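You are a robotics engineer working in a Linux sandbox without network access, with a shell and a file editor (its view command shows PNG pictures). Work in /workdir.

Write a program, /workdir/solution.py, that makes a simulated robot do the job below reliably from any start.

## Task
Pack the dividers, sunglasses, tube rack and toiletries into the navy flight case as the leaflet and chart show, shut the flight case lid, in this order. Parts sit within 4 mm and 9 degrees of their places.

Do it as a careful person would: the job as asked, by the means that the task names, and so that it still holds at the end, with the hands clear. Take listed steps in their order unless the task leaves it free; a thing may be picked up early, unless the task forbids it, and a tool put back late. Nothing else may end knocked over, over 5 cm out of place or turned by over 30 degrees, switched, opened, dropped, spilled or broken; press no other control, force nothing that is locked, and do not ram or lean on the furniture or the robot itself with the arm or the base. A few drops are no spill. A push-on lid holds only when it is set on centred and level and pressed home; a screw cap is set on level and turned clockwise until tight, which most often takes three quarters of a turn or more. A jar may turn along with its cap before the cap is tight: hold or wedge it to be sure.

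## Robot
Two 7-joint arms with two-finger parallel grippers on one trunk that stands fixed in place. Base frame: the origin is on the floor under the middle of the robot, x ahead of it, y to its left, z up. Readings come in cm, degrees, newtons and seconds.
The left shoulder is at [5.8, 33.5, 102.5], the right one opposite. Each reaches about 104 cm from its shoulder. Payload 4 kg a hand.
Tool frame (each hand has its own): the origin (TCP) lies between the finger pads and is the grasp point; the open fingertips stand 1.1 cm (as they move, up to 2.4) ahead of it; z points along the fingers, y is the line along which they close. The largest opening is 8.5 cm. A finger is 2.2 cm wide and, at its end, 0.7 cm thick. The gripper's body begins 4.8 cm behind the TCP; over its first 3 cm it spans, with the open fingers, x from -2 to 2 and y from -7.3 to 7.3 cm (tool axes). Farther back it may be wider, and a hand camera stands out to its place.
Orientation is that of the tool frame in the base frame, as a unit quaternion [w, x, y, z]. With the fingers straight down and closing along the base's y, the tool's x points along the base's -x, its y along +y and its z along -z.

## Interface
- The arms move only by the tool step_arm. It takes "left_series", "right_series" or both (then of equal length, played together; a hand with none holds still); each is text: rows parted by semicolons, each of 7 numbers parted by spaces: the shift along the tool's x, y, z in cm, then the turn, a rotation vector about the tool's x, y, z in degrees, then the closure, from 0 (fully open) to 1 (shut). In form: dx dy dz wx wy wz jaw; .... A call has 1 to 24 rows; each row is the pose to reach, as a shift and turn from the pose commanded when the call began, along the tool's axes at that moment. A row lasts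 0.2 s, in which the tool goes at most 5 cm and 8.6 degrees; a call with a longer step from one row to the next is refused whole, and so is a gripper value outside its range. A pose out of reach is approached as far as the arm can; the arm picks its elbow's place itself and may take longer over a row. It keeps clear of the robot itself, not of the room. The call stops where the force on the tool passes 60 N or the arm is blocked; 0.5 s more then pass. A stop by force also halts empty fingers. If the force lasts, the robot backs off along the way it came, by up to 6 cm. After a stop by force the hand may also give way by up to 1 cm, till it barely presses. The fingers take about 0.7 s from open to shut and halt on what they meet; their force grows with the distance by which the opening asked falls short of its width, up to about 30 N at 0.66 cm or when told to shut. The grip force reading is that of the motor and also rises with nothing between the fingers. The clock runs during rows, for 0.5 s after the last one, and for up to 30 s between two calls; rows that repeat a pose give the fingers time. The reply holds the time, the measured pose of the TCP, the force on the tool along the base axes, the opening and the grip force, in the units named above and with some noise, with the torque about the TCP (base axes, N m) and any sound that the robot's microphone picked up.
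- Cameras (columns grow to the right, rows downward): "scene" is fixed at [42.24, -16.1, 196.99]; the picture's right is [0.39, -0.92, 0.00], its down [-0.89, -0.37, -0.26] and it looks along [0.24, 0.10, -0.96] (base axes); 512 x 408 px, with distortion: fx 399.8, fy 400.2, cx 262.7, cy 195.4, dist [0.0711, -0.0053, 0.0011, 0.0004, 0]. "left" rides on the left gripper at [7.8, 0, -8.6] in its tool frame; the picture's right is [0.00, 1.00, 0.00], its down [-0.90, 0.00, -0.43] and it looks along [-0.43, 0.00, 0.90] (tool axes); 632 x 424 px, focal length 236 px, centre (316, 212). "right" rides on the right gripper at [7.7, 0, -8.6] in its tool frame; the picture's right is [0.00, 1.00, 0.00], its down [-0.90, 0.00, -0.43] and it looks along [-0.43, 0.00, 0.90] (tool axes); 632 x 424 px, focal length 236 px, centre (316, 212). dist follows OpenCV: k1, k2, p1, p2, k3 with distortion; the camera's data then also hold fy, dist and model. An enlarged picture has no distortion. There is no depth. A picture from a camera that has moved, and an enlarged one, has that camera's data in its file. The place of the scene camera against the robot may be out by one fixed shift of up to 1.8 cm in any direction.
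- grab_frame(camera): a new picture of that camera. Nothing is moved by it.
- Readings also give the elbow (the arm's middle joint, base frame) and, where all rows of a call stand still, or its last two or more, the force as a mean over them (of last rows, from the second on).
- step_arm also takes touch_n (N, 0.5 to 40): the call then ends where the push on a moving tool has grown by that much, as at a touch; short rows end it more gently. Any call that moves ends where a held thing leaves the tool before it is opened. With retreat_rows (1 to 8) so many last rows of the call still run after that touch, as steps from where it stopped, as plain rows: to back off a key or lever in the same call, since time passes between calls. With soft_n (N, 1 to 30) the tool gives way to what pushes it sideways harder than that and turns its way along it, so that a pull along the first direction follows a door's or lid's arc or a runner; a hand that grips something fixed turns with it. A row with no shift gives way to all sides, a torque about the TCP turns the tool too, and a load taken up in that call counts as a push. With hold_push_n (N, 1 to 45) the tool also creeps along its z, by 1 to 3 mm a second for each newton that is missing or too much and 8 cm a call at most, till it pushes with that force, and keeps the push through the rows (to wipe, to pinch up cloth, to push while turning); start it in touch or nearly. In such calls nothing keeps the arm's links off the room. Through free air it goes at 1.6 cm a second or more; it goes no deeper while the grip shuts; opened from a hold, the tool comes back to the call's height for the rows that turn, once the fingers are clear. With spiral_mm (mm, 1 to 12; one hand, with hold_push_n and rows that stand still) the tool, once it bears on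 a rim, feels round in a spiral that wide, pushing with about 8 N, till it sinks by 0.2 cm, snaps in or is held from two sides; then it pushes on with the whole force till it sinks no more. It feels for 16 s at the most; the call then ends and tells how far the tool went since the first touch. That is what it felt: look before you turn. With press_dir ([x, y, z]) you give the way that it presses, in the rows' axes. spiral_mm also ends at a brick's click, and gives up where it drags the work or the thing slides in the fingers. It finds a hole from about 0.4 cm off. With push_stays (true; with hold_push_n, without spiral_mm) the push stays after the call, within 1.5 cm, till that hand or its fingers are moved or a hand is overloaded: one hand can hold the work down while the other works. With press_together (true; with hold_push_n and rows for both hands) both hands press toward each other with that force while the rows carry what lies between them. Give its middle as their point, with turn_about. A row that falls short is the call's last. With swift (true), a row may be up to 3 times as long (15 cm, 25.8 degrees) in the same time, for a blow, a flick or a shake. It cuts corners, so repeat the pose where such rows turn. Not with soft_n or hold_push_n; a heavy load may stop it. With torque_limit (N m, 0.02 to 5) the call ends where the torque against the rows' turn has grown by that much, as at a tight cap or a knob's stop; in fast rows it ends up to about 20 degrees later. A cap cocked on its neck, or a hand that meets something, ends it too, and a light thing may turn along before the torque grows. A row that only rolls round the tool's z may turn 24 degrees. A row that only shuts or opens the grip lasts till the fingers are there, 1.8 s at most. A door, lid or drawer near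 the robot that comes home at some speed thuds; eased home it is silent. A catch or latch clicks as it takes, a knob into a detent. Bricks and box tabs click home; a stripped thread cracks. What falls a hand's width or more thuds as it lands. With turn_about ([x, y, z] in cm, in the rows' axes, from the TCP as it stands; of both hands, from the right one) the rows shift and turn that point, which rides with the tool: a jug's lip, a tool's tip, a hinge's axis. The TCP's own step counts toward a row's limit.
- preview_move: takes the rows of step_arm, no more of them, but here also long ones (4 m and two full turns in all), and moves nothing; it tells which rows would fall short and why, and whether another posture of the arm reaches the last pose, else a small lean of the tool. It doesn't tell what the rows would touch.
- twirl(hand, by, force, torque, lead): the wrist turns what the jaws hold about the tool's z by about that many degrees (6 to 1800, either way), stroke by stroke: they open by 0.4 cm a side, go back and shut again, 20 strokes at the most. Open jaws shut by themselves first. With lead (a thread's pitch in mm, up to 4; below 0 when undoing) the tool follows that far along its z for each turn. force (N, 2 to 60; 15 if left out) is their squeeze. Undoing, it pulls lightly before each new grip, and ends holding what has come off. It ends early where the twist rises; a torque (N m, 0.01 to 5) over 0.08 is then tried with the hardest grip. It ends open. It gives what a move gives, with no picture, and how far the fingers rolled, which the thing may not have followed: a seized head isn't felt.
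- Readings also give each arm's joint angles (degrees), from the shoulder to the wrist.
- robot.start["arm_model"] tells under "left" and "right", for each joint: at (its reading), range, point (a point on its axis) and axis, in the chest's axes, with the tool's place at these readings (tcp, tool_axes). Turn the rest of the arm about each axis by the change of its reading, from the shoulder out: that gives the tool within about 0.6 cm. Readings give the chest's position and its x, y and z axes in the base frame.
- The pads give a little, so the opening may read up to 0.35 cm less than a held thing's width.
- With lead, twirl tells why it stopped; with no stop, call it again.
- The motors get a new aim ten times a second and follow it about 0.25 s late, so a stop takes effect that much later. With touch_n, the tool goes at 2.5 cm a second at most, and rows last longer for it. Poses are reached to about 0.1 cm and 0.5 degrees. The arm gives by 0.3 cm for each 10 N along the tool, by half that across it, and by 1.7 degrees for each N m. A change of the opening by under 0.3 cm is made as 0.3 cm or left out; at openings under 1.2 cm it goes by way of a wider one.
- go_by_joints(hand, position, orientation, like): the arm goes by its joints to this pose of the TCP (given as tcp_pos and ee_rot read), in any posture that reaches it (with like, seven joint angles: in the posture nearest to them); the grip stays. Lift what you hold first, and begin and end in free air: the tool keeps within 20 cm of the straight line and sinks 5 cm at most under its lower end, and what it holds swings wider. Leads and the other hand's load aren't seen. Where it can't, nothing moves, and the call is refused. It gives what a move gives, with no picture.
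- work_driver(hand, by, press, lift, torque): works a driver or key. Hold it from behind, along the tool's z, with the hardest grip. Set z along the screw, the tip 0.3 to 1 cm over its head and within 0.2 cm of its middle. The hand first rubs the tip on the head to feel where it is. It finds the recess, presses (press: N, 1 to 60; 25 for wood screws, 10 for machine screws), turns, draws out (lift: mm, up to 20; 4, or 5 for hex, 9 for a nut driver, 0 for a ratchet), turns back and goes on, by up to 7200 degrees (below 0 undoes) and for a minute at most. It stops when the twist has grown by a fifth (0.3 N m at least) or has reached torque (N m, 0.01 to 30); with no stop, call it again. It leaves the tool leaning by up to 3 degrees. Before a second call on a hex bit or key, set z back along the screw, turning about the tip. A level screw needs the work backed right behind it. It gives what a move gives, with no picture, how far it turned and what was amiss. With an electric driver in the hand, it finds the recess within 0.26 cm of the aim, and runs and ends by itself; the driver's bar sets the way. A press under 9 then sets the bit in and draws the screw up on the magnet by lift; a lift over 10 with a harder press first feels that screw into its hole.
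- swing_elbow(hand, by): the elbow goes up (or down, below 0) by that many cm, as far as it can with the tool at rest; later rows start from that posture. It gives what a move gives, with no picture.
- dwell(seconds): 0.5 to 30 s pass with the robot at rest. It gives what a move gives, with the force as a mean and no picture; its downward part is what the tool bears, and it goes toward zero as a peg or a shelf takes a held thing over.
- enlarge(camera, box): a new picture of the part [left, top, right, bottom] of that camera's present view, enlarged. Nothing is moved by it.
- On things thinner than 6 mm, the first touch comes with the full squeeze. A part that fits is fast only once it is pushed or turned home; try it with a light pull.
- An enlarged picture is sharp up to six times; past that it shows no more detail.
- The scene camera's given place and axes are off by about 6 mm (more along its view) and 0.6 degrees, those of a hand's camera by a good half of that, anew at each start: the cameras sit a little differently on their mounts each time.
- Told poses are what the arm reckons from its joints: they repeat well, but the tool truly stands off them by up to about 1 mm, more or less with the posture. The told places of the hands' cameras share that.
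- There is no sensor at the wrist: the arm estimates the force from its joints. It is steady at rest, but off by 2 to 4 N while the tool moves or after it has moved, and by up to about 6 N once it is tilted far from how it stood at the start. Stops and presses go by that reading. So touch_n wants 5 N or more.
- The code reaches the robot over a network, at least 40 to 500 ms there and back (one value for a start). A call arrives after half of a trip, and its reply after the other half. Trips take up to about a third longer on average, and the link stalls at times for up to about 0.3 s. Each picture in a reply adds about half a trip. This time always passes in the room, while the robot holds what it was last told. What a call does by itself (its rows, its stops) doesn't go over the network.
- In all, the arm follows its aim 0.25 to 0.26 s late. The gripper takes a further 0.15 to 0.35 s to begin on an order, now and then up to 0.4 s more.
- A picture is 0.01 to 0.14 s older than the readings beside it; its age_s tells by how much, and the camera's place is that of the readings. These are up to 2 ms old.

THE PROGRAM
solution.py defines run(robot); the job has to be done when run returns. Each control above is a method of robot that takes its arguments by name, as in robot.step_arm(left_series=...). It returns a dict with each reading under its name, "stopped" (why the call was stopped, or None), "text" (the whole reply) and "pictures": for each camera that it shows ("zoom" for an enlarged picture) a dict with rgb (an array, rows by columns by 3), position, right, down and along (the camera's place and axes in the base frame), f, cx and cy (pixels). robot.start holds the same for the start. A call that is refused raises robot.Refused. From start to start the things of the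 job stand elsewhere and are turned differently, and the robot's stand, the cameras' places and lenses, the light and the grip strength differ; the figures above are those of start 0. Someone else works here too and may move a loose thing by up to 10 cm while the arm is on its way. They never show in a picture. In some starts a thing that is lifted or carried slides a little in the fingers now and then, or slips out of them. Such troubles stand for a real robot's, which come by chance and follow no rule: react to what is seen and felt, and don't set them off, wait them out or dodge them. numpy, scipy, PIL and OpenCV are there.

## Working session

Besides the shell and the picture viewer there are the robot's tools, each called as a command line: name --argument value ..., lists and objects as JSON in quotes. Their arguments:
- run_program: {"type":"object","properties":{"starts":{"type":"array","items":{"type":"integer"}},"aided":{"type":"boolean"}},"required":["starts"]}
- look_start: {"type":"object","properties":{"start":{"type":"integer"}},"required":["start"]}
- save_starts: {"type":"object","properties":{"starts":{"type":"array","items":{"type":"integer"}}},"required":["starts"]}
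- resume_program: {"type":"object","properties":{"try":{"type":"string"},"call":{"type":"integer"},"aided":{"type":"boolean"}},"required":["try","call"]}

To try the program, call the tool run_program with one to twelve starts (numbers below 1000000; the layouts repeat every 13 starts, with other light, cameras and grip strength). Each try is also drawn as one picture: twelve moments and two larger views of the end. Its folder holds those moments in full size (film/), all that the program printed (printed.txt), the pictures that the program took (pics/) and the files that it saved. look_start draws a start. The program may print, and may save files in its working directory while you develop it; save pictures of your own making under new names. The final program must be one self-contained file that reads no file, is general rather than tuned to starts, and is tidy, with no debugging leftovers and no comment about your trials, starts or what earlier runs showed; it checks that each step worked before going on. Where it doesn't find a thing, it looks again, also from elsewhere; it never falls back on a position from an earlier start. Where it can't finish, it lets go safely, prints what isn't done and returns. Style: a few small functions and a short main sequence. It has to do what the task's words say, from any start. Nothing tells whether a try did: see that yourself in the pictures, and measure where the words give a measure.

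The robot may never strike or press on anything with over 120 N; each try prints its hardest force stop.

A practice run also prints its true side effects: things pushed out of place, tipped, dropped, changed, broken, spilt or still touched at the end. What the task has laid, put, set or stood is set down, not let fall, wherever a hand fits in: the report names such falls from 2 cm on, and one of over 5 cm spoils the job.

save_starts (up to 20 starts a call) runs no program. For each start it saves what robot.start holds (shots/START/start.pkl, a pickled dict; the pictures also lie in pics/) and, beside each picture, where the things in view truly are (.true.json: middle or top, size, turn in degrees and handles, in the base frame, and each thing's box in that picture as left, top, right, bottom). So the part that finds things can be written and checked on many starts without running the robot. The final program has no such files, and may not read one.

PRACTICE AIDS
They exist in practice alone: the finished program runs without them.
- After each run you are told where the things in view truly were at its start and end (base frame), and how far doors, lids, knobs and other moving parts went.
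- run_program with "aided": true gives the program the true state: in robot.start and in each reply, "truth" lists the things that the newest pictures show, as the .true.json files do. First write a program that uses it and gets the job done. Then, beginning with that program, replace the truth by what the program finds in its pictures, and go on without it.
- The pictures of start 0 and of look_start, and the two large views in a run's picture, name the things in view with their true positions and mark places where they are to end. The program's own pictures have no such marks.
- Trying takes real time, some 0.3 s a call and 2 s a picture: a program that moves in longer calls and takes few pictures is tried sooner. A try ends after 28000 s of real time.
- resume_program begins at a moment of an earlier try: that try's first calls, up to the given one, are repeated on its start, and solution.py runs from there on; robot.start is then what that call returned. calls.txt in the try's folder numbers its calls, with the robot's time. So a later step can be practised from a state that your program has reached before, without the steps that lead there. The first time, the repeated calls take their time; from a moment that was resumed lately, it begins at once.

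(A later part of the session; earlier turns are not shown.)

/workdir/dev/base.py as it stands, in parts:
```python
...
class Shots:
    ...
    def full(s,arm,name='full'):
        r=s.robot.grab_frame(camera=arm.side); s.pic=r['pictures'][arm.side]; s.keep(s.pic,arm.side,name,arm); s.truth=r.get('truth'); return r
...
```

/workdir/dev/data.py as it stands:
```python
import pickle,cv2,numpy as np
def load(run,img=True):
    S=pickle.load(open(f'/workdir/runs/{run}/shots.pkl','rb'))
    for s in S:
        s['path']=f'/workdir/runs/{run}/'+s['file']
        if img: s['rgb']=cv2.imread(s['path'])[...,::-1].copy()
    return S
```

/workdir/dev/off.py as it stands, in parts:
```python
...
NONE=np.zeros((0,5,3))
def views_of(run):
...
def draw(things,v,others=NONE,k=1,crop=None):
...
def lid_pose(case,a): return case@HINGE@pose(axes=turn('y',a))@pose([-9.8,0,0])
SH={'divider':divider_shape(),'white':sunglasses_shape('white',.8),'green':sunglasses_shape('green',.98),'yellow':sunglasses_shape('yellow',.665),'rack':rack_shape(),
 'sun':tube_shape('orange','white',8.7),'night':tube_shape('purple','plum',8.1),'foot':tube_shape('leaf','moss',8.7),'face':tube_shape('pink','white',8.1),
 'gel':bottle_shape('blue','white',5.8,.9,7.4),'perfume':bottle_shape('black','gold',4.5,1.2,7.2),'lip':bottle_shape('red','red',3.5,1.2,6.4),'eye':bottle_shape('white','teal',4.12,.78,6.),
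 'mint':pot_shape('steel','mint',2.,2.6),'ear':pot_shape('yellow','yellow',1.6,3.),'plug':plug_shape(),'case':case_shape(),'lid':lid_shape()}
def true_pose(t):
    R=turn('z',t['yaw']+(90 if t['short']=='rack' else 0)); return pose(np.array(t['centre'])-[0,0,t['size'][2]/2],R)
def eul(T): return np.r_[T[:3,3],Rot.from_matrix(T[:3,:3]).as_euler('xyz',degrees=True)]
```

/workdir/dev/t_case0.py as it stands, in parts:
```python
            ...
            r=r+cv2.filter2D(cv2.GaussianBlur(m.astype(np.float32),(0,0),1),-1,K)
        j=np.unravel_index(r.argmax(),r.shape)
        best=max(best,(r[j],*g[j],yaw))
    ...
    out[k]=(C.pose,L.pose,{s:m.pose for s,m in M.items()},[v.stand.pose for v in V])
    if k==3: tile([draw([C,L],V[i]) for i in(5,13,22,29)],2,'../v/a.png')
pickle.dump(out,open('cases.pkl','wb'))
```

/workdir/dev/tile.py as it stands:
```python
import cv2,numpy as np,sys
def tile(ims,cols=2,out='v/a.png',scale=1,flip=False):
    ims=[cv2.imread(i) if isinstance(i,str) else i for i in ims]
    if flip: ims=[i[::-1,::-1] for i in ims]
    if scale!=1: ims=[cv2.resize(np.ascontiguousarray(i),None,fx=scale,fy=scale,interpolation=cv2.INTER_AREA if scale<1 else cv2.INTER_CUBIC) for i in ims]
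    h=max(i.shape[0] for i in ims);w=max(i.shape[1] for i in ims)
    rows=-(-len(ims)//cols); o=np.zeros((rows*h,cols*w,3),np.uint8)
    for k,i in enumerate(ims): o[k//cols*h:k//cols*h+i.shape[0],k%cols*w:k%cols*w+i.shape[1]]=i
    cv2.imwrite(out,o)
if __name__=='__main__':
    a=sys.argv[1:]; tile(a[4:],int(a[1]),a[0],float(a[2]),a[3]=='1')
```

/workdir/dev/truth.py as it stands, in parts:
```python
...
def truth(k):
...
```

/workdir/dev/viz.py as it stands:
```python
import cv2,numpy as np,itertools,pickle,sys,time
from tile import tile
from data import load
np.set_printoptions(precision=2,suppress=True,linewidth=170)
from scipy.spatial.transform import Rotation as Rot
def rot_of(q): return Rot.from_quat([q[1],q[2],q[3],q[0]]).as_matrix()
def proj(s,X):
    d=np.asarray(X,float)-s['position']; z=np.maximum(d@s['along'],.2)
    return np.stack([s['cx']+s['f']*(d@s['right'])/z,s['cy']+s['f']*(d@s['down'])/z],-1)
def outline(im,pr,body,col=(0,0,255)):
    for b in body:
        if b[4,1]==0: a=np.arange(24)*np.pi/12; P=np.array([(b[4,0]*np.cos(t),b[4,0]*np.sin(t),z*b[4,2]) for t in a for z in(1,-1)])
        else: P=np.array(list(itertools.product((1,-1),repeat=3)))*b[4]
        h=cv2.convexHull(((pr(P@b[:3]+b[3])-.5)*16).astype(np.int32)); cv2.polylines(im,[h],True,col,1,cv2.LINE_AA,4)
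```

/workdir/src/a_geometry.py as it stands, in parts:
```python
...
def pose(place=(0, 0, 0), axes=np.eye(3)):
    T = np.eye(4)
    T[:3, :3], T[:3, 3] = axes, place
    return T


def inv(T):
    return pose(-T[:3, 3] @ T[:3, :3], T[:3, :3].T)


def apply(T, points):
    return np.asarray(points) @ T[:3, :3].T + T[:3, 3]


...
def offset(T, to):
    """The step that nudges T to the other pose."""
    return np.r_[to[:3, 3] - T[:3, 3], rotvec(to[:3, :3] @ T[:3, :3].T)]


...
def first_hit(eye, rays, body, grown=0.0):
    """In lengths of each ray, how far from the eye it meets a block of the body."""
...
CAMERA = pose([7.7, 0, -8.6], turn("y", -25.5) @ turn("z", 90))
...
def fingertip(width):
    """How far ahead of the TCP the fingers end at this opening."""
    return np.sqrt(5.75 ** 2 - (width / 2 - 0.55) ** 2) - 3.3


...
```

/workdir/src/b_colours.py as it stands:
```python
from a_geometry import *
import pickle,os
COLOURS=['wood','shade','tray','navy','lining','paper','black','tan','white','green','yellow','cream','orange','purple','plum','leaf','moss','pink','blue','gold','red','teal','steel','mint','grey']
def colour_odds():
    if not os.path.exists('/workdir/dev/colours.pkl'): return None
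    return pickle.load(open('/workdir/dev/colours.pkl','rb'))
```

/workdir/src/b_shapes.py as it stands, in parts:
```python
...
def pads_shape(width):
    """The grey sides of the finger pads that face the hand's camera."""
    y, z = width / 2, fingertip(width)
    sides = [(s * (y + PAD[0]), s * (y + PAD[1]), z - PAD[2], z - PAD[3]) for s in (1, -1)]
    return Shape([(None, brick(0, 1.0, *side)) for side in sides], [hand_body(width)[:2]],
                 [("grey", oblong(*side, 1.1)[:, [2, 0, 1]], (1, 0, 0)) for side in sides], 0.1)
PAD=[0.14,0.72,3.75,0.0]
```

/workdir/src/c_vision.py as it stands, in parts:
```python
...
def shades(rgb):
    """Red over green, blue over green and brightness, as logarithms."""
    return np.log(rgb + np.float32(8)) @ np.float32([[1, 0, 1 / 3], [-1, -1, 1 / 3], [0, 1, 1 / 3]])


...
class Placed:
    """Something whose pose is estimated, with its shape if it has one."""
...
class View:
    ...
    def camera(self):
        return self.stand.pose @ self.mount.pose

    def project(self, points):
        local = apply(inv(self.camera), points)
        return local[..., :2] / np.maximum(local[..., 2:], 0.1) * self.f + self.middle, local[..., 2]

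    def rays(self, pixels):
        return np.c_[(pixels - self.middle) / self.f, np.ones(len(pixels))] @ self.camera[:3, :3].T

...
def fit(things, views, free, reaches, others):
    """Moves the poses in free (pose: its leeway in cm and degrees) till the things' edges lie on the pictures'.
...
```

View /workdir/v/a.png

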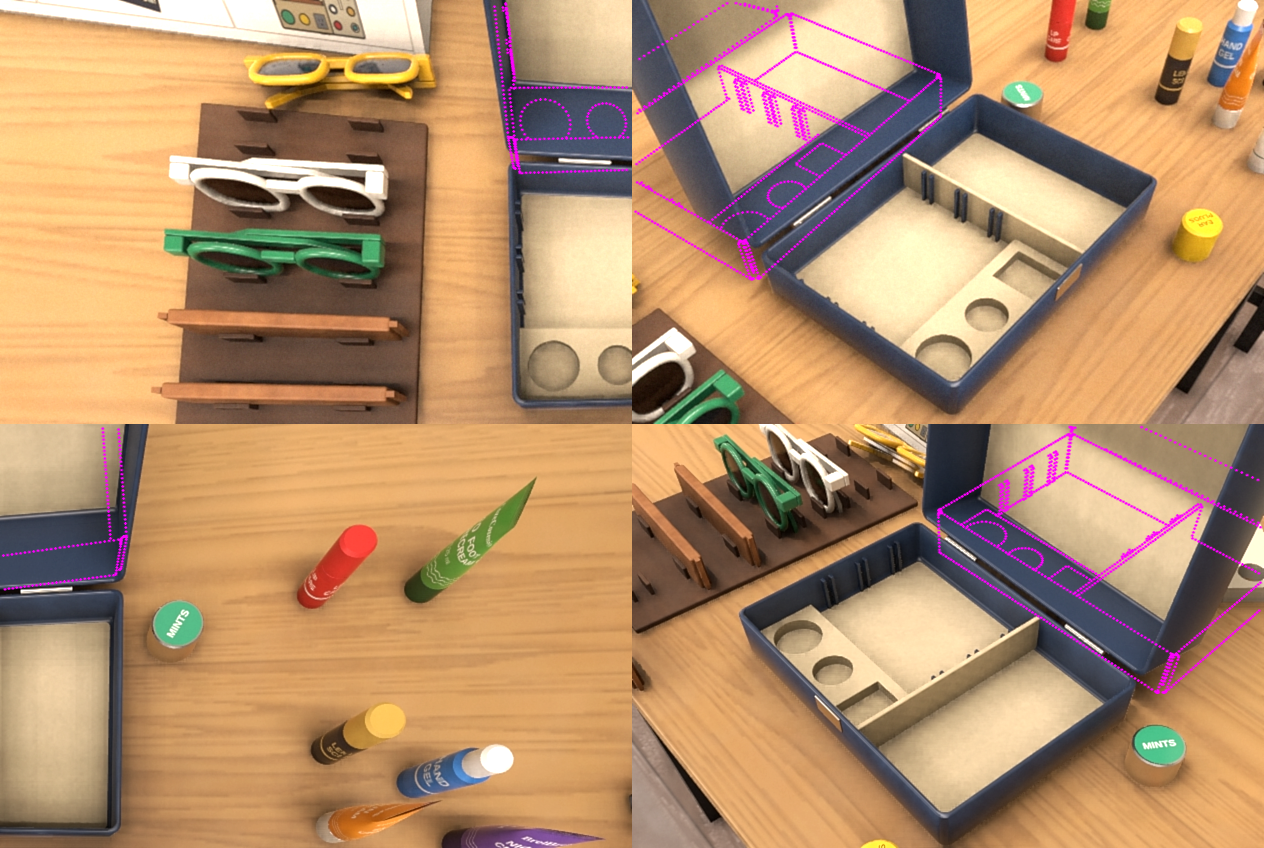

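```bash
cd /workdir/dev; sed -i 's/j=np.unravel_index(r.argmax(),r.shape)$/r[140:]=0; j=np.unravel_index(r.argmax(),r.shape)/' t_case0.py; python t_case0.py
```

```text
0 [68.37  5.59 73.63  0.01 -0.02  1.72] [   0.26 2772.36] lid [-0.13  0.04 -0.19] [ 0.27 -0.03  0.18 -0.34 -0.57 -0.01] [-0.06 -0.15 -0.1  -0.17 -0.28 -0.21] 1.7
1 [68.41 14.5  73.79  0.   -0.   -0.47] [   0.27 2584.25] lid [-0.17 -0.   -0.7 ] [-0.25 -0.15  0.2  -0.03  0.14  0.01] [-0.07  0.17  0.05  0.1  -0.27  0.14] 1.7
2 [72.96 14.58 74.14  0.    0.01  0.03] [   0.26 2497.05] lid [ 0.05 -0.05  0.18] [ 0.19  0.   -0.24  0.38 -0.29  0.05] [ 0.02 -0.14 -0.24  0.08  0.12 -0.13] 1.5
3 [68.32 -0.13 73.61 -0.01 -0.06  0.16] [   0.3  2835.26] lid [-0.1   0.08  0.14] [ 0.1  -0.08  0.58 -0.17 -0.58  0.07] [-0.08  0.05  0.14 -0.23 -0.13  0.08] 1.6
4 [68.3   9.41 73.77 -0.01  0.01 -0.15] [   0.27 2704.32] lid [-0.05  0.01 -0.37] [-0.03 -0.73  0.07 -0.52 -0.1  -0.24] [-0.21  0.07 -0.11  0.04  0.15  0.02] 1.7
5 [68.26  5.03 73.66 -0.01 -0.06  1.81] [   0.28 2879.09] lid [-0.13  0.05 -0.18] [ 0.12  0.06  0.26  0.01 -0.23 -0.02] [ 0.15 -0.12  0.08  0.01  0.    0.06] 1.7
6 [67.85  5.39 73.67 -0.    0.    0.13] [   0.34 2858.83] lid [-0.05  0.06 -0.05] [-0.16  0.25 -0.07  0.46 -0.15  0.07] [ 0.02 -0.28 -0.36  0.09 -0.19 -0.4 ] 1.5
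7 [68.45  4.88 73.64  0.01 -0.05 -0.11] [   0.31 2832.48] lid [-0.09  0.17  0.31] [-0.15  0.14  0.78 -0.06 -0.59 -0.3 ] [-0.12 -0.13  0.16 -0.05 -0.41  0.13] 1.4
8 [68.37  1.28 73.44 -0.02 -0.02 -0.28] [   0.18 2833.34] lid [-0.1   0.1   0.02] [ 0.13 -0.24  0.43 -0.02 -0.75 -0.05] [-0.62 -0.04  0.42  0.48  0.24  0.14] 1.4
9 [68.06  5.18 73.71  0.02 -0.01  0.04] [   0.31 2819.81] lid [-0.2   0.18 -0.19] [-0.04 -0.02  0.27  0.16 -0.47  0.02] [-0.02 -0.14  0.21 -0.19 -0.32  0.02] 1.5
10 [68.43  0.66 73.8   0.    0.   -1.79] [   0.13 2863.06] lid [-0.18 -0.09 -0.22] [ 0.3   0.21 -0.1   0.32 -0.34 -0.05] [-0.12 -0.    0.01 -0.09  0.2  -0.2 ] 1.6
11 [68.18  9.47 74.21 -0.03  0.01  0.  ] [   0.24 2721.26] lid [-0.04 -0.03  0.11] [-0.3  -0.23 -0.07  0.08  0.45  0.08] [ 0.31  0.05  0.07  0.21 -0.29 -0.01] 1.7
12 [68.   -5.16 73.67  0.03 -0.    0.2 ] [   0.32 2789.5 ] lid [-0.07  0.08 -0.31] [-0.13  0.53  0.27  0.34 -0.28  0.14] [-0.11 -0.    0.49 -0.14 -0.54 -0.08] 1.6
```

```bash
cd /workdir/dev; cat > t_gt.py <<'E'
from off import *
cases=pickle.load(open('cases.pkl','rb')); out={}
for k,run in sorted(RUNS.items()):
    V,M=views_of(run); W=[v for v in V if v.name in('tile','case')]
    P=[]
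    for t in truth(k):
        if t['tilt']<2.5: p=Placed(true_pose(t),SH[t['short']]); p.name=t['short']; P.append(p)
    x,y=cases[k][0][:2,3]; C=Placed(pose([round(x/5-.6)*5+3,y,74]),SH['case']); L=Placed(lid_pose(C.pose,100),SH['lid']); occ=np.concatenate([C.body,L.body])
    cam={**{m:[.3]*3+[.4]*3 for m in M.values()},**{v.stand:[.05]*3+[.06]*3 for v in W}}
    fit(P,W,cam,[.4,.4,.3,.3,.2,.2],occ)
    r=fit(P,W,{**cam,**{p:[.03,.03,.03,.1,.1,.5] for p in P}},[.15,.1,.1],occ)
    best=None
    for dx,dy in((0,0),(0,.5),(0,-.5)):
        C.pose=pose([round(x/5-.6)*5+3+dx,y+dy,74]); q=fit([C],W,{C:[1,1,.001,.001,.001,3]},[.5,.4,.3,.2,.15,.1,.1],NONE)[C][0]
        if best is None or q>best[0]: best=(q,C.pose)
    C.pose=best[1]; L.pose=lid_pose(C.pose,100)
    print(k,eul(C.pose)[[0,1,5]],round(best[0],2),*[offset(CAMERA,m.pose) for m in M.values()],round(np.mean([q[0] for q in r.values()]),2))
    out[k]=dict(case=C.pose,mounts={s:m.pose for s,m in M.items()},stands=[v.stand.pose for v in V],parts=[(p.name,p.pose) for p in P])
pickle.dump(out,open('gt.pkl','wb'))
E
python t_gt.py
cat >> off.py <<'E'
def load_gt(k):
    g=pickle.load(open('/workdir/dev/gt.pkl','rb'))[k]; V,M=views_of(RUNS[k])
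    for s in M: M[s].pose=g['mounts'][s]
    for v,p in zip(V,g['stands']): v.stand.pose=p
    P=[]
    for n,T in g['parts']: p=Placed(T,SH[n]); p.name=n; P.append(p)
    C=Placed(g['case'],SH['case']); L=Placed(lid_pose(C.pose,100),SH['lid']); C.name='case'; L.name='lid'
    return V,M,P,C,L
def labels(things,v):
    H,W=v.rgb.shape[:2]; lab=np.full((H,W),-1); own=np.full((H,W),-1); Z=np.full((H,W),500.); eye=v.camera[:3,3]
    for n,t in enumerate(things):
        e=apply(inv(t.pose),eye); f=list(t.shape.firsts)+[len(t.shape.planes)]
        for j,(col,cor) in enumerate(t.shape.pieces):
            q,z=v.project(apply(t.pose,cor))
            if z.min()<1: continue
            lo=np.maximum(q.min(0),0).astype(int); hi=np.minimum(q.max(0)+1,[W,H]).astype(int)
            if (hi<=lo).any(): continue
            x,y=np.meshgrid(np.arange(lo[0],hi[0]),np.arange(lo[1],hi[1])); x,y=x.ravel(),y.ravel(); r=v.rays(np.c_[x,y]+.5)@t.pose[:3,:3]
            pl=t.shape.planes[f[j]:f[j+1]]; den=r@pl[:,:3].T; tt=-(pl[:,:3]@e+pl[:,3])/(den+1e-12)
            a=np.where(den<0,tt,-1).max(1); b=np.where(den>0,tt,1e4).min(1); hit=a<b
            a=a-(.25 if col=='black' and len(t.shape.pieces)>4 else .08 if col=='mint' else 0); hit&=a<Z[y,x]
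            Z[y[hit],x[hit]]=a[hit]; lab[y[hit],x[hit]]=COLOURS.index(col or 'lining'); own[y[hit],x[hit]]=n
    x,y=np.meshgrid(np.arange(0,W,4),np.arange(0,H,4)); h=first_hit(eye,v.rays(np.c_[x.ravel(),y.ravel()]+2.),v.hands,.3).reshape(x.shape)<100
    h=cv2.resize(h.astype(np.uint8),(W,H),interpolation=0)>0; lab[h]=-2; own[h]=-2
    return lab,own
E
cat > t_lab.py <<'E'
from off import *
import collections
D=collections.defaultdict(list); rng=np.random.default_rng(0)
for k in sorted(RUNS):
    V,M,P,C,L=load_gt(k); Tr=truth(k)
    for v in V:
        if v.name not in('tile','case'): continue
        lab,own=labels(P+[C,L],v); sh=shades(v.rgb)-v.mount.wood
        def add(n,m,cap=300):
            x=sh[m]; D[n].append(x[rng.permutation(len(x))[:cap]])
        for c in np.unique(lab[lab>=0]):
            add(COLOURS[c],cv2.erode((lab==c).astype(np.uint8),np.ones((3,3) if COLOURS[c] not in('navy','lining') else (9,9)))>0)
        x,y=np.meshgrid(np.arange(632),np.arange(424)); r=v.rays(np.c_[x.ravel(),y.ravel()]+.5); e=v.camera[:3,3]; X=(e+r*((74-e[2])/np.minimum(r[:,2],-1e-3))[:,None]).reshape(424,632,3)
        fre=cv2.erode((lab==-1).astype(np.uint8),np.ones((7,7)))>0; cy=C.pose[1,3]
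        ok=fre&(X[...,0]>49)&(X[...,0]<88)&(X[...,1]>-50)&(X[...,1]<cy+12)
        near=cv2.dilate((lab>=0).astype(np.uint8),np.ones((31,31)))>0
        add('wood',ok&~near); add('shade',ok&near)
        add('tray',fre&(X[...,0]>56)&(X[...,0]<78)&(X[...,1]>cy+20)&(X[...,1]<cy+32))
        add('paper',fre&(X[...,0]>102)&(X[...,0]<130)&(X[...,1]>cy+20)&(X[...,1]<cy+50)&(v.name=='tile'))
pickle.dump({n:np.vstack(x) for n,x in D.items()},open('samples.pkl','wb'))
print({n:sum(map(len,x)) for n,x in D.items()})
E
time python t_lab.py
```

```text
0 [68.02  5.05 -0.04] 0.28 [ 0.16  0.58  0.02  0.31 -0.13  0.3 ] [-0.21  0.1  -0.09 -0.11 -0.29  0.21] 0.3
1 [68.03 14.97  0.09] 0.38 [-0.27 -0.31 -0.04  0.08  0.15 -0.15] [-0.06 -0.23 -0.26  0.1  -0.11 -0.12] 0.37
2 [73.01 14.97  0.07] 0.4 [-0.08  0.15 -0.26 -0.01  0.36 -0.16] [ 0.04 -0.41 -0.01  0.06  0.14 -0.24] 0.38
3 [68.03 -0.05  0.01] 0.37 [-0.6  -0.01 -0.04  0.07  0.32  0.39] [ 0.01  0.05  0.26  0.05 -0.11  0.36] 0.35
4 [68.    9.96  0.03] 0.39 [-0.02 -0.01  0.29  0.03 -0.25 -0.17] [ 0.13 -0.12 -0.55  0.11 -0.09 -0.1 ] 0.37
5 [68.    4.97  0.01] 0.38 [-0.   -0.17 -0.03 -0.15  0.02 -0.3 ] [ 0.33 -0.38 -0.11 -0.18 -0.01  0.04] 0.38
6 [68.    4.97  0.01] 0.42 [ 0.2   0.05  0.27  0.07 -0.08 -0.07] [-0.11  0.08 -0.57  0.13  0.11 -0.29] 0.4
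7 [68.14  4.88  0.38] 0.28 [ 0.26  0.42  0.16  0.42 -0.63  0.07] [-0.32 -0.51  0.35 -0.02  0.14  0.01] 0.31
8 [68.09  0.37  0.04] 0.22 [-0.28 -0.41  0.35 -0.39 -0.02  0.23] [-0.28 -0.08  0.22  0.43  0.01  0.15] 0.33
9 [67.98  4.98  0.04] 0.39 [-0.05 -0.24 -0.19  0.13 -0.14 -0.22] [ 0.07  0.04  0.1  -0.11 -0.33  0.09] 0.36
10 [67.92 -0.14 -0.14] 0.25 [-0.02  0.13 -0.22  0.3   0.04 -0.08] [ 0.59 -0.27 -0.45 -0.2  -0.04 -0.3 ] 0.27
11 [68.02  9.96  0.06] 0.38 [ 0.3   0.07 -0.16  0.02 -0.22 -0.16] [-0.11 -0.17  0.21  0.19 -0.01  0.04] 0.37
12 [68.   -5.02  0.11] 0.32 [ 0.28 -0.04  0.02  0.05 -0.48  0.25] [-0.18  0.07  0.58  0.28 -0.05  0.02] 0.34
{'black': 41221, 'tan': 37978, 'green': 23721, 'wood': 59761, 'shade': 65687, 'tray': 41341, 'paper': 11422, 'navy': 53501, 'lining': 52931, 'white': 54101, 'cream': 34839, 'plum': 13078, 'red': 21699, 'purple': 21492, 'leaf': 21964, 'pink': 16807, 'blue': 22223, 'gold': 21596, 'teal': 17627, 'steel': 22602, 'mint': 23664, 'moss': 16311, 'orange': 20947, 'yellow': 12035}
real	0m26.005s
user	0m49.063s
sys	0m0.331s
```

```bash
cd /workdir/dev; cat > t_em.py <<'E'
from viz import *
D=pickle.load(open('samples.pkl','rb')); rng=np.random.default_rng(0)
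if 'grey' not in D: D['grey']=rng.normal(size=(3000,3))*[.04,.07,.3]+[-.29,.47,-.35]
keep={'tray':lambda x:(x[:,2]<-.3)&(abs(x[:,0])<.2)&(x[:,1]>.05-.0)&(x[:,1]<.45),'paper':lambda x:(x[:,2]>-.4)&(x[:,0]<-.1)&(x[:,0]>-.33)&(x[:,1]>.1),
 'wood':lambda x:(abs(x[:,0])<.12)&(abs(x[:,1])<.3),'shade':lambda x:(abs(x[:,0]-.03)<.14)&(abs(x[:,1])<.35)&(x[:,2]<-.1),
 'orange':lambda x:x[:,1]<-.3,'yellow':lambda x:x[:,1]<-.3,'leaf':lambda x:x[:,0]<-.3,'green':lambda x:x[:,0]<-.4,'mint':lambda x:x[:,0]<-.5,'teal':lambda x:x[:,0]<-.5,'blue':lambda x:x[:,0]<-.42,'purple':lambda x:x[:,1]>.5,'red':lambda x:x[:,0]>.4,
 'black':lambda x:x[:,2]<-.7,'white':lambda x:(x[:,2]>-.8)&(x[:,0]<-.07),'navy':lambda x:(x[:,0]<-.25),'moss':lambda x:x[:,0]<-.2,'gold':lambda x:x[:,1]<-.12}
out=[];ims=[]
for n,x in D.items():
    x0=x[rng.permutation(len(x))[:8000]]; x=x0[keep[n](x0)] if n in keep else x0
    mu=np.median(x,0); S=np.cov(x.T)
    for it in range(40):
        d=x-mu; m=(d@np.linalg.inv(S)*d).sum(1); w=(4+3)/(4+m); mu=w@x/w.sum(); S=(d*w[:,None]).T@d/len(x)+np.diag([.012,.02,.03])**2*.5
    S=S*1.25; out.append((n,{'wood':6,'shade':3,'tray':1.5,'navy':2,'lining':1.5,'paper':1.,'black':1.5,'steel':.3}.get(n,1),mu,S))
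    sd=np.sqrt(np.diag(S)); C=S/np.outer(sd,sd); print('%7s'%n,mu,sd,C[[0,0,1],[1,2,2]],round(len(x)/len(x0),2))
    im=np.full((230,380,3),255,np.uint8); A=lambda p:(int(120+p[0]*75),int(100-p[1]*75)); B=lambda p:(int(340+p[2]*50),int(100-p[1]*75))
    cv2.line(im,(120,0),(120,230),(0,0,0));cv2.line(im,(340,0),(340,230),(0,0,0));cv2.line(im,(0,100),(380,100),(0,0,0))
    for p in x0[:2500]: im[np.clip(A(p)[1],0,229),np.clip(A(p)[0],0,379)]=(200,80,0); im[np.clip(B(p)[1],0,229),np.clip(B(p)[0],0,379)]=(200,80,0)
    t=np.linspace(0,6.3,40); u=np.c_[np.cos(t),np.sin(t)]*2.5
    for ix,F in(([0,1],A),([2,1],B)):
        P=np.zeros((40,3)); P[:,ix]=mu[ix]+u@np.linalg.cholesky(S[np.ix_(ix,ix)]).T; cv2.polylines(im,[np.array([F(p) for p in P])],True,(0,0,255))
    cv2.putText(im,n,(5,20),0,.7,(0,0,0),2); ims.append(im)
pickle.dump(out,open('colours.pkl','wb')); tile(ims,5,'../v/a.png')
E
python t_em.py; python t_gt.py
```

```text
  black [ 0.01  0.04 -1.22] [0.11 0.15 0.35] [-0.45 -0.22 -0.17] 0.76
    tan [ 0.13 -0.01 -0.39] [0.04 0.08 0.36] [-0.88 -0.58  0.57] 1.0
  green [-0.87  0.01 -0.54] [0.14 0.06 0.35] [0.56 0.21 0.66] 0.92
   wood [ 0.01  0.01 -0.05] [0.02 0.04 0.11] [-0.47 -0.38 -0.03] 0.97
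  shade [ 0.01  0.04 -0.26] [0.02 0.05 0.16] [-0.68  0.21 -0.24] 0.64
   tray [ 0.    0.17 -0.7 ] [0.03 0.04 0.2 ] [-0.65 -0.07  0.1 ] 0.9
  paper [-0.2   0.3   0.48] [0.03 0.03 0.17] [-0.44 -0.29  0.37] 0.89
   navy [-0.37  0.57 -0.77] [0.06 0.06 0.22] [-0.85 -0.17  0.23] 0.8
 lining [-0.14  0.16  0.07] [0.02 0.03 0.27] [-0.39 -0.49  0.43] 1.0
  white [-0.18  0.28  0.31] [0.04 0.05 0.3 ] [-0.8  -0.75  0.74] 0.9
  cream [-0.18  0.25  0.32] [0.04 0.04 0.34] [-0.81 -0.8   0.77] 1.0
   plum [ 0.09  0.56 -1.01] [0.03 0.17 0.23] [-0.01 -0.37  0.04] 1.0
    red [ 0.84  0.16 -0.57] [0.14 0.11 0.26] [ 0.18 -0.23  0.76] 0.9
 purple [ 0.08  0.74 -0.31] [0.07 0.15 0.25] [ 0.55 -0.77 -0.17] 0.8
   leaf [-0.53 -0.28 -0.3 ] [0.12 0.16 0.23] [0.68 0.23 0.72] 0.9
   pink [ 0.22  0.38 -0.01] [0.05 0.07 0.19] [ 0.05 -0.69  0.47] 1.0
   blue [-0.6   0.71 -0.36] [0.1  0.05 0.23] [-0.8  -0.22  0.28] 0.51
   gold [-0.01 -0.3  -0.04] [0.03 0.06 0.2 ] [-0.53 -0.87  0.51] 0.92
   teal [-0.89  0.35 -0.14] [0.15 0.03 0.21] [-0.47 -0.04  0.63] 0.91
  steel [ 0.01  0.   -0.43] [0.07 0.11 0.21] [-0.91 -0.76  0.77] 1.0
   mint [-0.95  0.1  -0.14] [0.15 0.04 0.12] [0.76 0.74 0.73] 0.83
   moss [-0.38 -0.24 -1.17] [0.08 0.05 0.17] [-0.11 -0.17  0.21] 0.84
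 orange [ 0.26 -0.66 -0.33] [0.05 0.23 0.2 ] [-0.64 -0.8   0.32] 0.73
 yellow [ 0.01 -0.75 -0.17] [0.05 0.22 0.32] [-0.54 -0.73  0.56] 0.92
   grey [-0.29  0.47 -0.34] [0.04 0.07 0.3 ] [ 0.    0.02 -0.  ] 1.0
0 [67.99  4.99 -0.01] 0.52 [ 0.25  0.67  0.01  0.12 -0.13  0.28] [-0.33  0.12 -0.13 -0.05 -0.18  0.1 ] 0.58
1 [68.02 14.96  0.08] 0.6 [-0.25 -0.3  -0.05  0.09  0.14 -0.15] [-0.   -0.23 -0.24  0.1  -0.18 -0.12] 0.61
2 [73.   14.97  0.07] 0.65 [-0.06  0.14 -0.25 -0.02  0.34 -0.17] [ 0.04 -0.4  -0.    0.07  0.14 -0.23] 0.64
3 [68.02 -0.01  0.04] 0.61 [-0.55 -0.29  0.16 -0.23  0.13  0.24] [ 0.03  0.03  0.26  0.04 -0.13  0.35] 0.61
4 [68.    9.96  0.05] 0.62 [-0.03 -0.01  0.31  0.02 -0.25 -0.18] [ 0.14 -0.11 -0.54  0.11 -0.1  -0.1 ] 0.63
5 [68.01  4.98 -0.02] 0.65 [-0.01 -0.19 -0.03 -0.16  0.02 -0.32] [ 0.3  -0.32 -0.15 -0.12  0.08  0.17] 0.68
6 [68.    4.97  0.02] 0.67 [ 0.2   0.04  0.28  0.06 -0.09 -0.08] [-0.09  0.08 -0.56  0.14  0.09 -0.29] 0.68
7 [68.13  4.91  0.37] 0.47 [ 0.25  0.54  0.25  0.56 -0.67  0.15] [-0.27 -0.32  0.42  0.24  0.02  0.06] 0.55
8 [68.02  0.03  0.07] 0.59 [-0.12 -0.17  0.42 -0.12 -0.26  0.39] [-0.27 -0.07  0.19  0.49 -0.06  0.04] 0.62
9 [67.99  4.98  0.03] 0.62 [-0.05 -0.26 -0.18  0.11 -0.16 -0.23] [ 0.08  0.03  0.11 -0.12 -0.34  0.08] 0.6
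10 [68.  -0.1 -0. ] 0.53 [-0.38 -0.23 -0.12  0.47  0.14 -0.3 ] [ 0.52 -0.05 -0.51  0.02  0.14 -0.1 ] 0.57
11 [68.    9.95  0.08] 0.62 [ 0.31  0.07 -0.15  0.01 -0.24 -0.16] [-0.05 -0.15  0.21  0.24 -0.1  -0.02] 0.62
12 [67.99 -5.05  0.07] 0.61 [ 0.26 -0.08  0.06 -0.   -0.48  0.24] [-0.08 -0.1   0.87  0.12 -0.34 -0.02] 0.63
```

View /workdir/v/a.png

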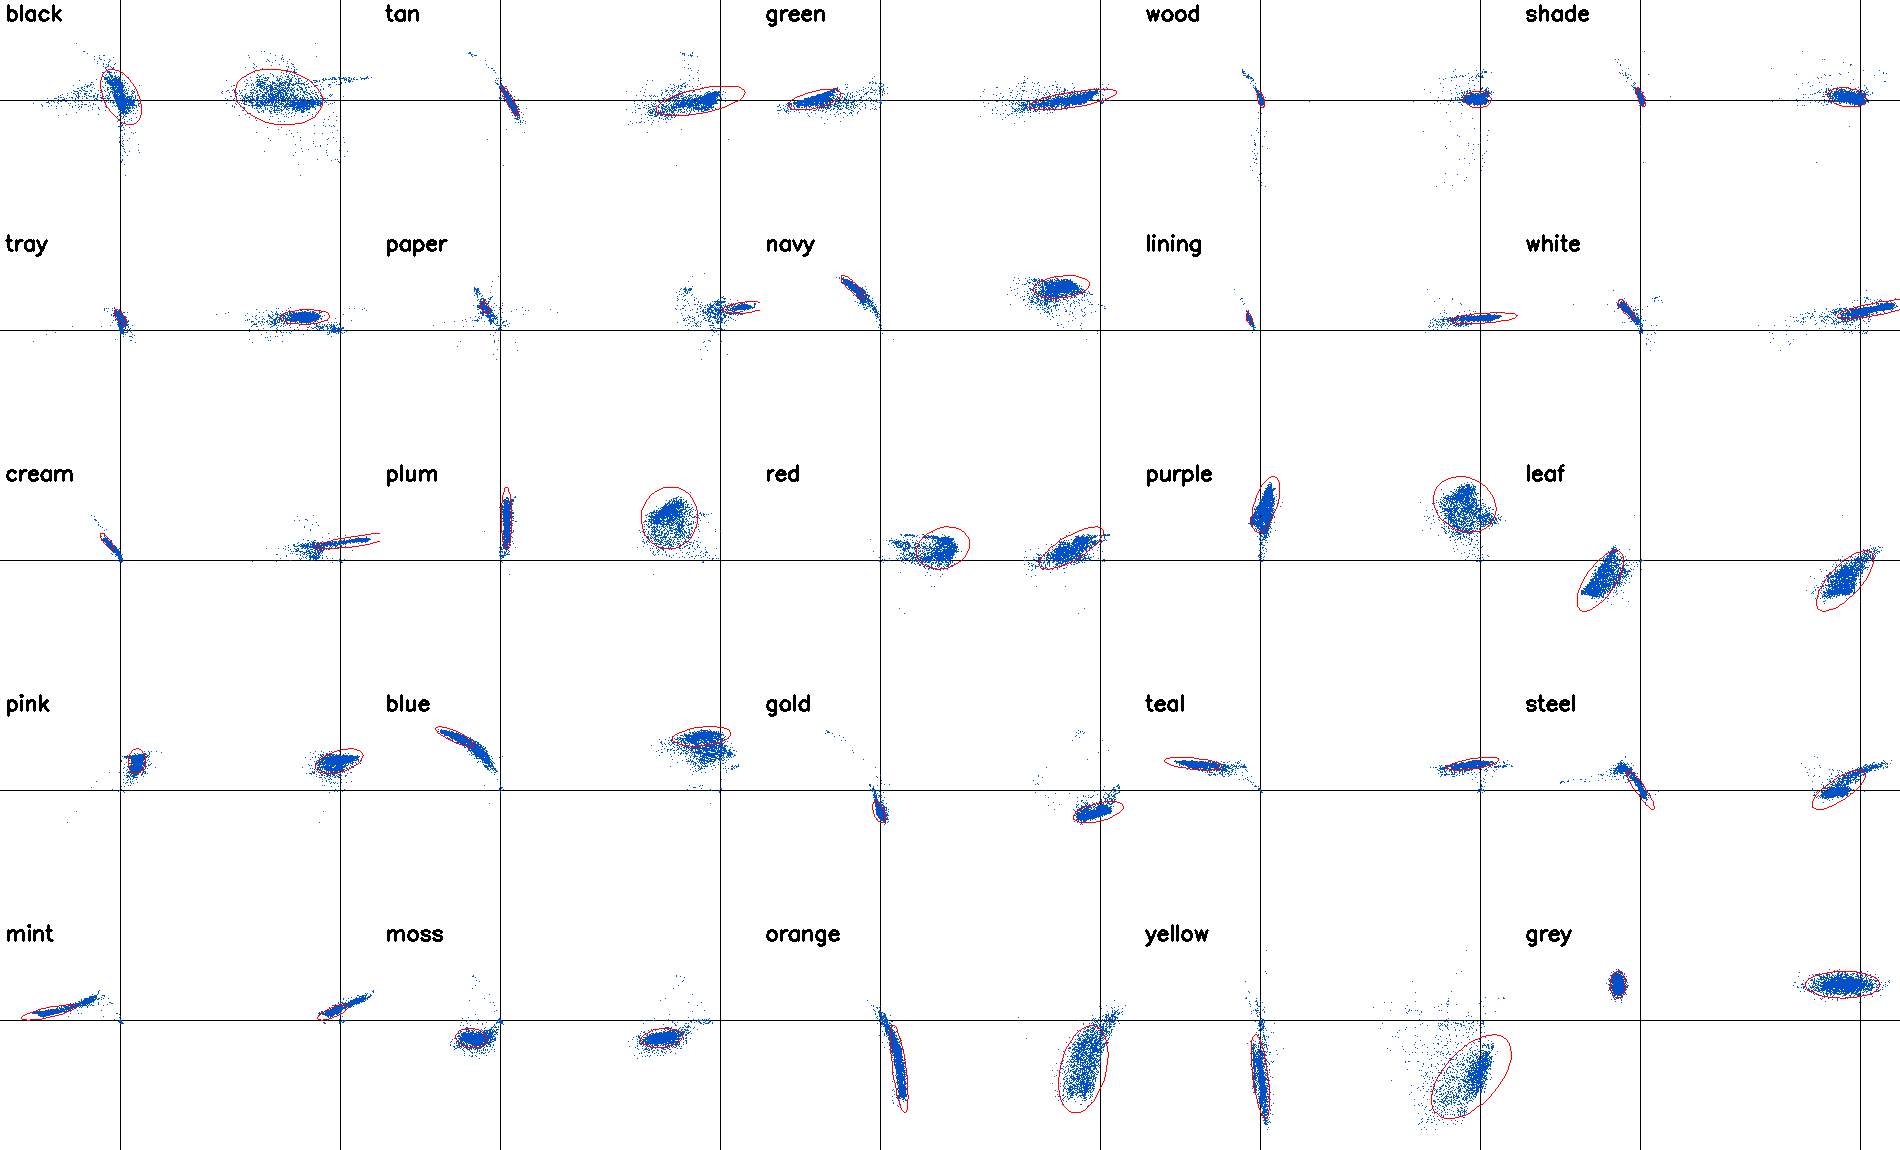

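```bash
cd /workdir/dev; cat > t_pad.py <<'E'
from off import *
import b_shapes
ims=[]; res=[]
if len(sys.argv)>1: b_shapes.PAD[:]=map(float,sys.argv[1:])
for k in sorted(RUNS):
    V,M,P,C,L=load_gt(k); row=[]
    for v in V:
        if v.name!='pads': continue
        m=v.mount; gt=m.pose; v.hands=NONE; p=Placed(v.stand.pose,pads_shape(v.stand.width)); m.pose=CAMERA.copy()
        r=fit([p],[v],{m:[.4]*3+[.3]*3},[.6,.6,.4,.4,.3,.2,.1,.05,.05,.03],NONE)[p]
        # error of the grasp point as seen
        e=apply(gt@inv(m.pose),[0,0,1.]) -[0,0,1.]; row.append(np.r_[v.stand.width,offset(CAMERA,m.pose)[:3],e,r[0]]); ims.append(draw([p],v))
    print(k,*row); res+=row
res=np.array(res); print(np.median(res,0),res.std(0))
tile([i[40:300,100:530] for i in ims[:12]],4,'../v/a.png')
E
python t_pad.py
```

```text
0 [ 2.4   0.31  0.27 -0.1  -0.09  0.33  0.09  0.56] [ 2.35 -0.22  0.18 -0.08 -0.14 -0.07 -0.07  0.55]
1 [ 2.38  0.17 -0.24 -0.35 -0.39 -0.04  0.33  0.44] [ 2.3   0.01 -0.16 -0.11 -0.04 -0.07 -0.16  0.55]
2 [ 2.39  0.11  0.11 -0.15 -0.12  0.05 -0.05  0.57] [ 2.32  0.08  0.15  0.27 -0.02 -0.54 -0.26  0.44]
3 [ 2.37 -0.36 -0.26  0.14 -0.17 -0.02  0.04  0.54] [ 2.4   0.11  0.03  0.14 -0.1  -0.05  0.09  0.52]
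4 [ 2.4   0.09  0.    0.15 -0.16  0.01  0.12  0.5 ] [ 2.4   0.14 -0.14 -0.48 -0.02  0.02 -0.07  0.56]
5 [ 2.44  0.11 -0.05  0.06 -0.12 -0.07 -0.09  0.52] [ 2.37  0.35 -0.22 -0.03 -0.04 -0.1  -0.11  0.55]
6 [ 2.37  0.29  0.1   0.16 -0.11 -0.06  0.1   0.51] [ 2.39 -0.05  0.07 -0.34 -0.03  0.03 -0.2   0.55]
7 [ 2.44  0.34  0.04 -0.61 -0.2   0.39  0.77  0.53] [ 2.39  0.85 -0.05 -0.86 -1.12 -0.31  1.28  0.56]
8 [ 2.4   0.07 -0.19  0.3  -0.25 -0.02  0.08  0.56] [ 2.43 -0.12 -0.03  0.09 -0.16 -0.12  0.09  0.49]
9 [ 2.35  0.28 -0.22 -0.29 -0.35 -0.02  0.09  0.33] [ 2.35  0.04  0.09  0.07 -0.02 -0.05 -0.01  0.51]
10 [ 2.35 -0.1  -0.23 -0.15 -0.26 -0.04  0.05  0.55] [ 2.39  0.5   0.13 -0.3   0.05 -0.18 -0.19  0.54]
11 [ 2.36  0.38  0.07 -0.13 -0.11  0.02 -0.06  0.56] [ 2.4   0.08 -0.22  0.12 -0.15  0.04  0.07  0.56]
12 [ 2.4   0.23 -0.12  0.08 -0.06  0.01 -0.09  0.56] [ 2.35  0.   -0.17  0.68 -0.14  0.05  0.13  0.49]
[ 2.39  0.11 -0.04 -0.06 -0.12 -0.03  0.05  0.54] [0.03 0.24 0.15 0.31 0.22 0.17 0.31 0.05]
```

View /workdir/v/a.png

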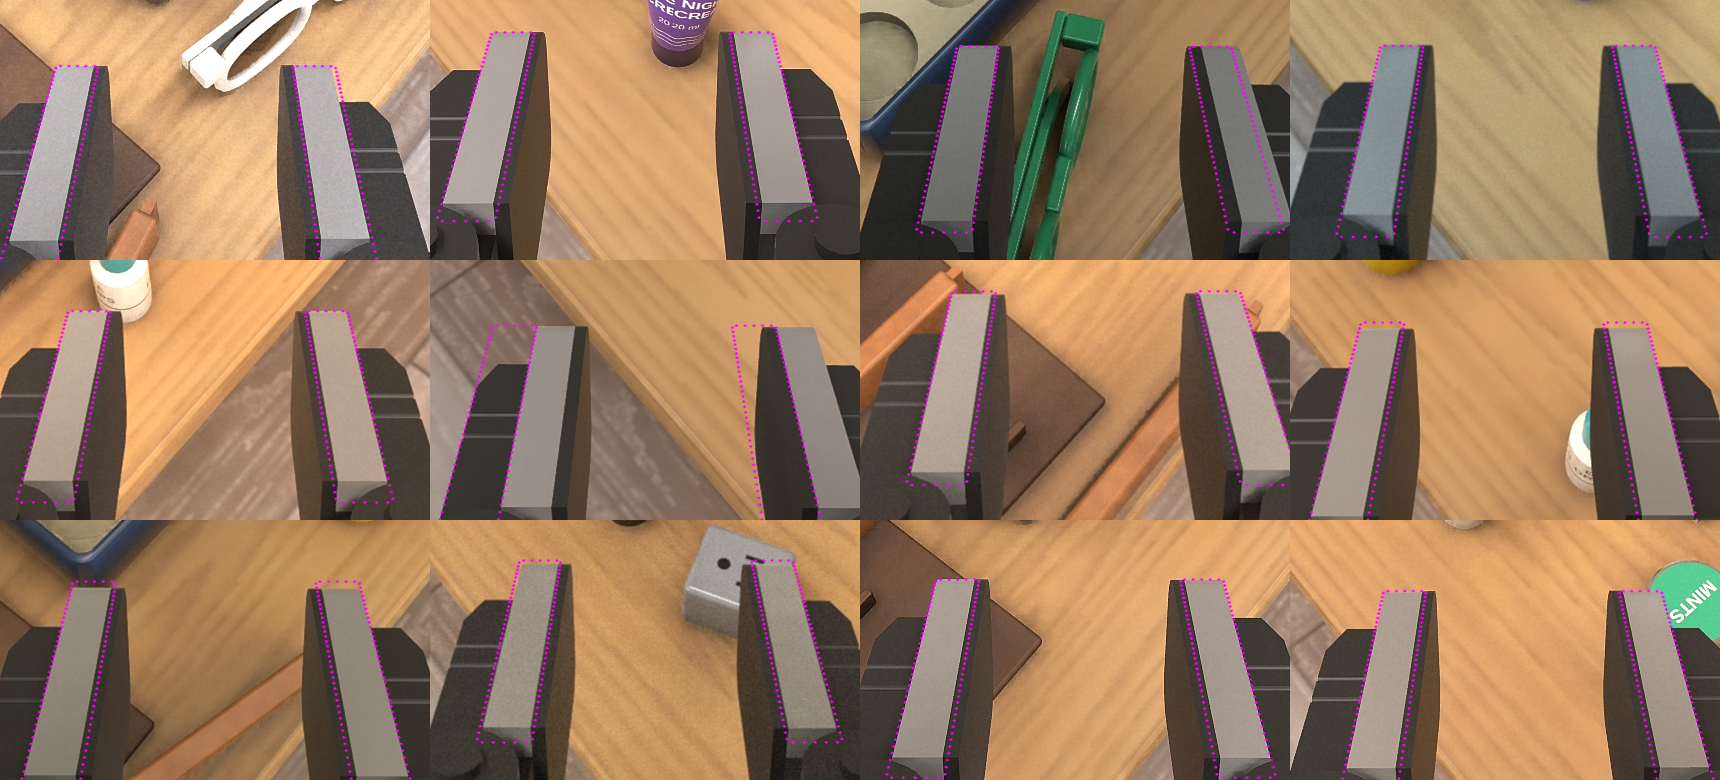

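```bash
cd /workdir/dev; cat > t_pad2.py <<'E'
from off import *
rows=[]
for k in (1,2,3,4,5,6,8,9,11,12):
    V,M,P,C,L=load_gt(k)
    for v in V:
        if v.name!='pads': continue
        y,z=np.meshgrid(np.arange(-2.5,2.5,.01),np.arange(2.8,-2,-.01)); q,_=v.project(apply(v.stand.pose,np.dstack([y*0+1.1,y,z])))
        im=cv2.remap(v.rgb,(q-.5).astype(np.float32),None,1); g=im.mean(2)
        p=np.gradient(g[300:360].mean(0)); ys=y[0]
        e=[ys[40+p[40:80].argmax()],ys[85+p[85:135].argmin()],ys[365+p[365:415].argmax()],ys[420+p[420:460].argmin()]]
        c=[int((e[0]+e[1])*50+250),int((e[2]+e[3])*50+250)]; pz=sum(np.linalg.norm(np.gradient(im[:,j-12:j+12].mean(1),axis=0),axis=1) for j in c)
        top=z[30+pz[30:110].argmax(),0]; bot=z[370+pz[370:440].argmax(),0]; sc=(e[2]+e[3]-e[0]-e[1])/4
        rows.append([(e[2]-e[1])/2-1.19,(e[3]-e[0])/2-1.19,fingertip(2.38)-bot,fingertip(2.38)-top,np.mean(e),*(shades(im[200,c[0]])-v.mount.wood)])
print(np.array(rows)); print(np.median(rows,0).round(3).tolist())
E
python t_pad2.py
```

```text
[[ 0.15  0.65  3.71  0.32  0.01 -0.22  0.34  0.02]
 [ 0.14  0.65  3.62  0.21 -0.07 -0.21  0.34 -0.08]
 [ 0.17  0.68  3.64  0.23  0.05 -0.19  0.31  0.04]
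 [ 0.14  0.65  3.71  0.29  0.   -0.2   0.34 -0.04]
 [ 0.14  0.65  3.71  0.29 -0.03 -0.19  0.31  0.02]
 [ 0.18  0.69  3.65  0.21 -0.05 -0.19  0.32  0.  ]
 [ 0.17  0.68  3.69  0.3   0.01 -0.2   0.31 -0.06]
 [ 0.18  0.69  3.61  0.24  0.02 -0.18  0.34  0.02]
 [ 0.2   0.7   3.69  0.28 -0.08 -0.19  0.31  0.01]
 [ 0.18  0.69  3.59  0.15 -0.1  -0.19  0.32  0.02]
 [ 0.17  0.68  3.66  0.24 -0.06 -0.19  0.31 -0.12]
 [ 0.19  0.7   3.66  0.21  0.03 -0.21  0.33  0.05]
 [ 0.15  0.65  3.73  0.35 -0.02 -0.2   0.32 -0.1 ]
 [ 0.18  0.68  3.66  0.31 -0.12 -0.19  0.32 -0.01]
 [ 0.17  0.68  3.62  0.2   0.06 -0.21  0.32 -0.06]
 [ 0.18  0.69  3.61  0.17 -0.05 -0.21  0.32 -0.05]
 [ 0.16  0.67  3.67  0.25  0.02 -0.2   0.31 -0.08]
 [ 0.16  0.67  3.63  0.23  0.03 -0.2   0.33 -0.15]
 [ 0.19  0.7   3.64  0.22  0.01 -0.2   0.32 -0.04]
 [ 0.16  0.66  3.69  0.28  0.05 -0.2   0.33  0.01]]
[0.172, 0.68, 3.664, 0.244, 0.007, -0.197, 0.323, -0.025]
```

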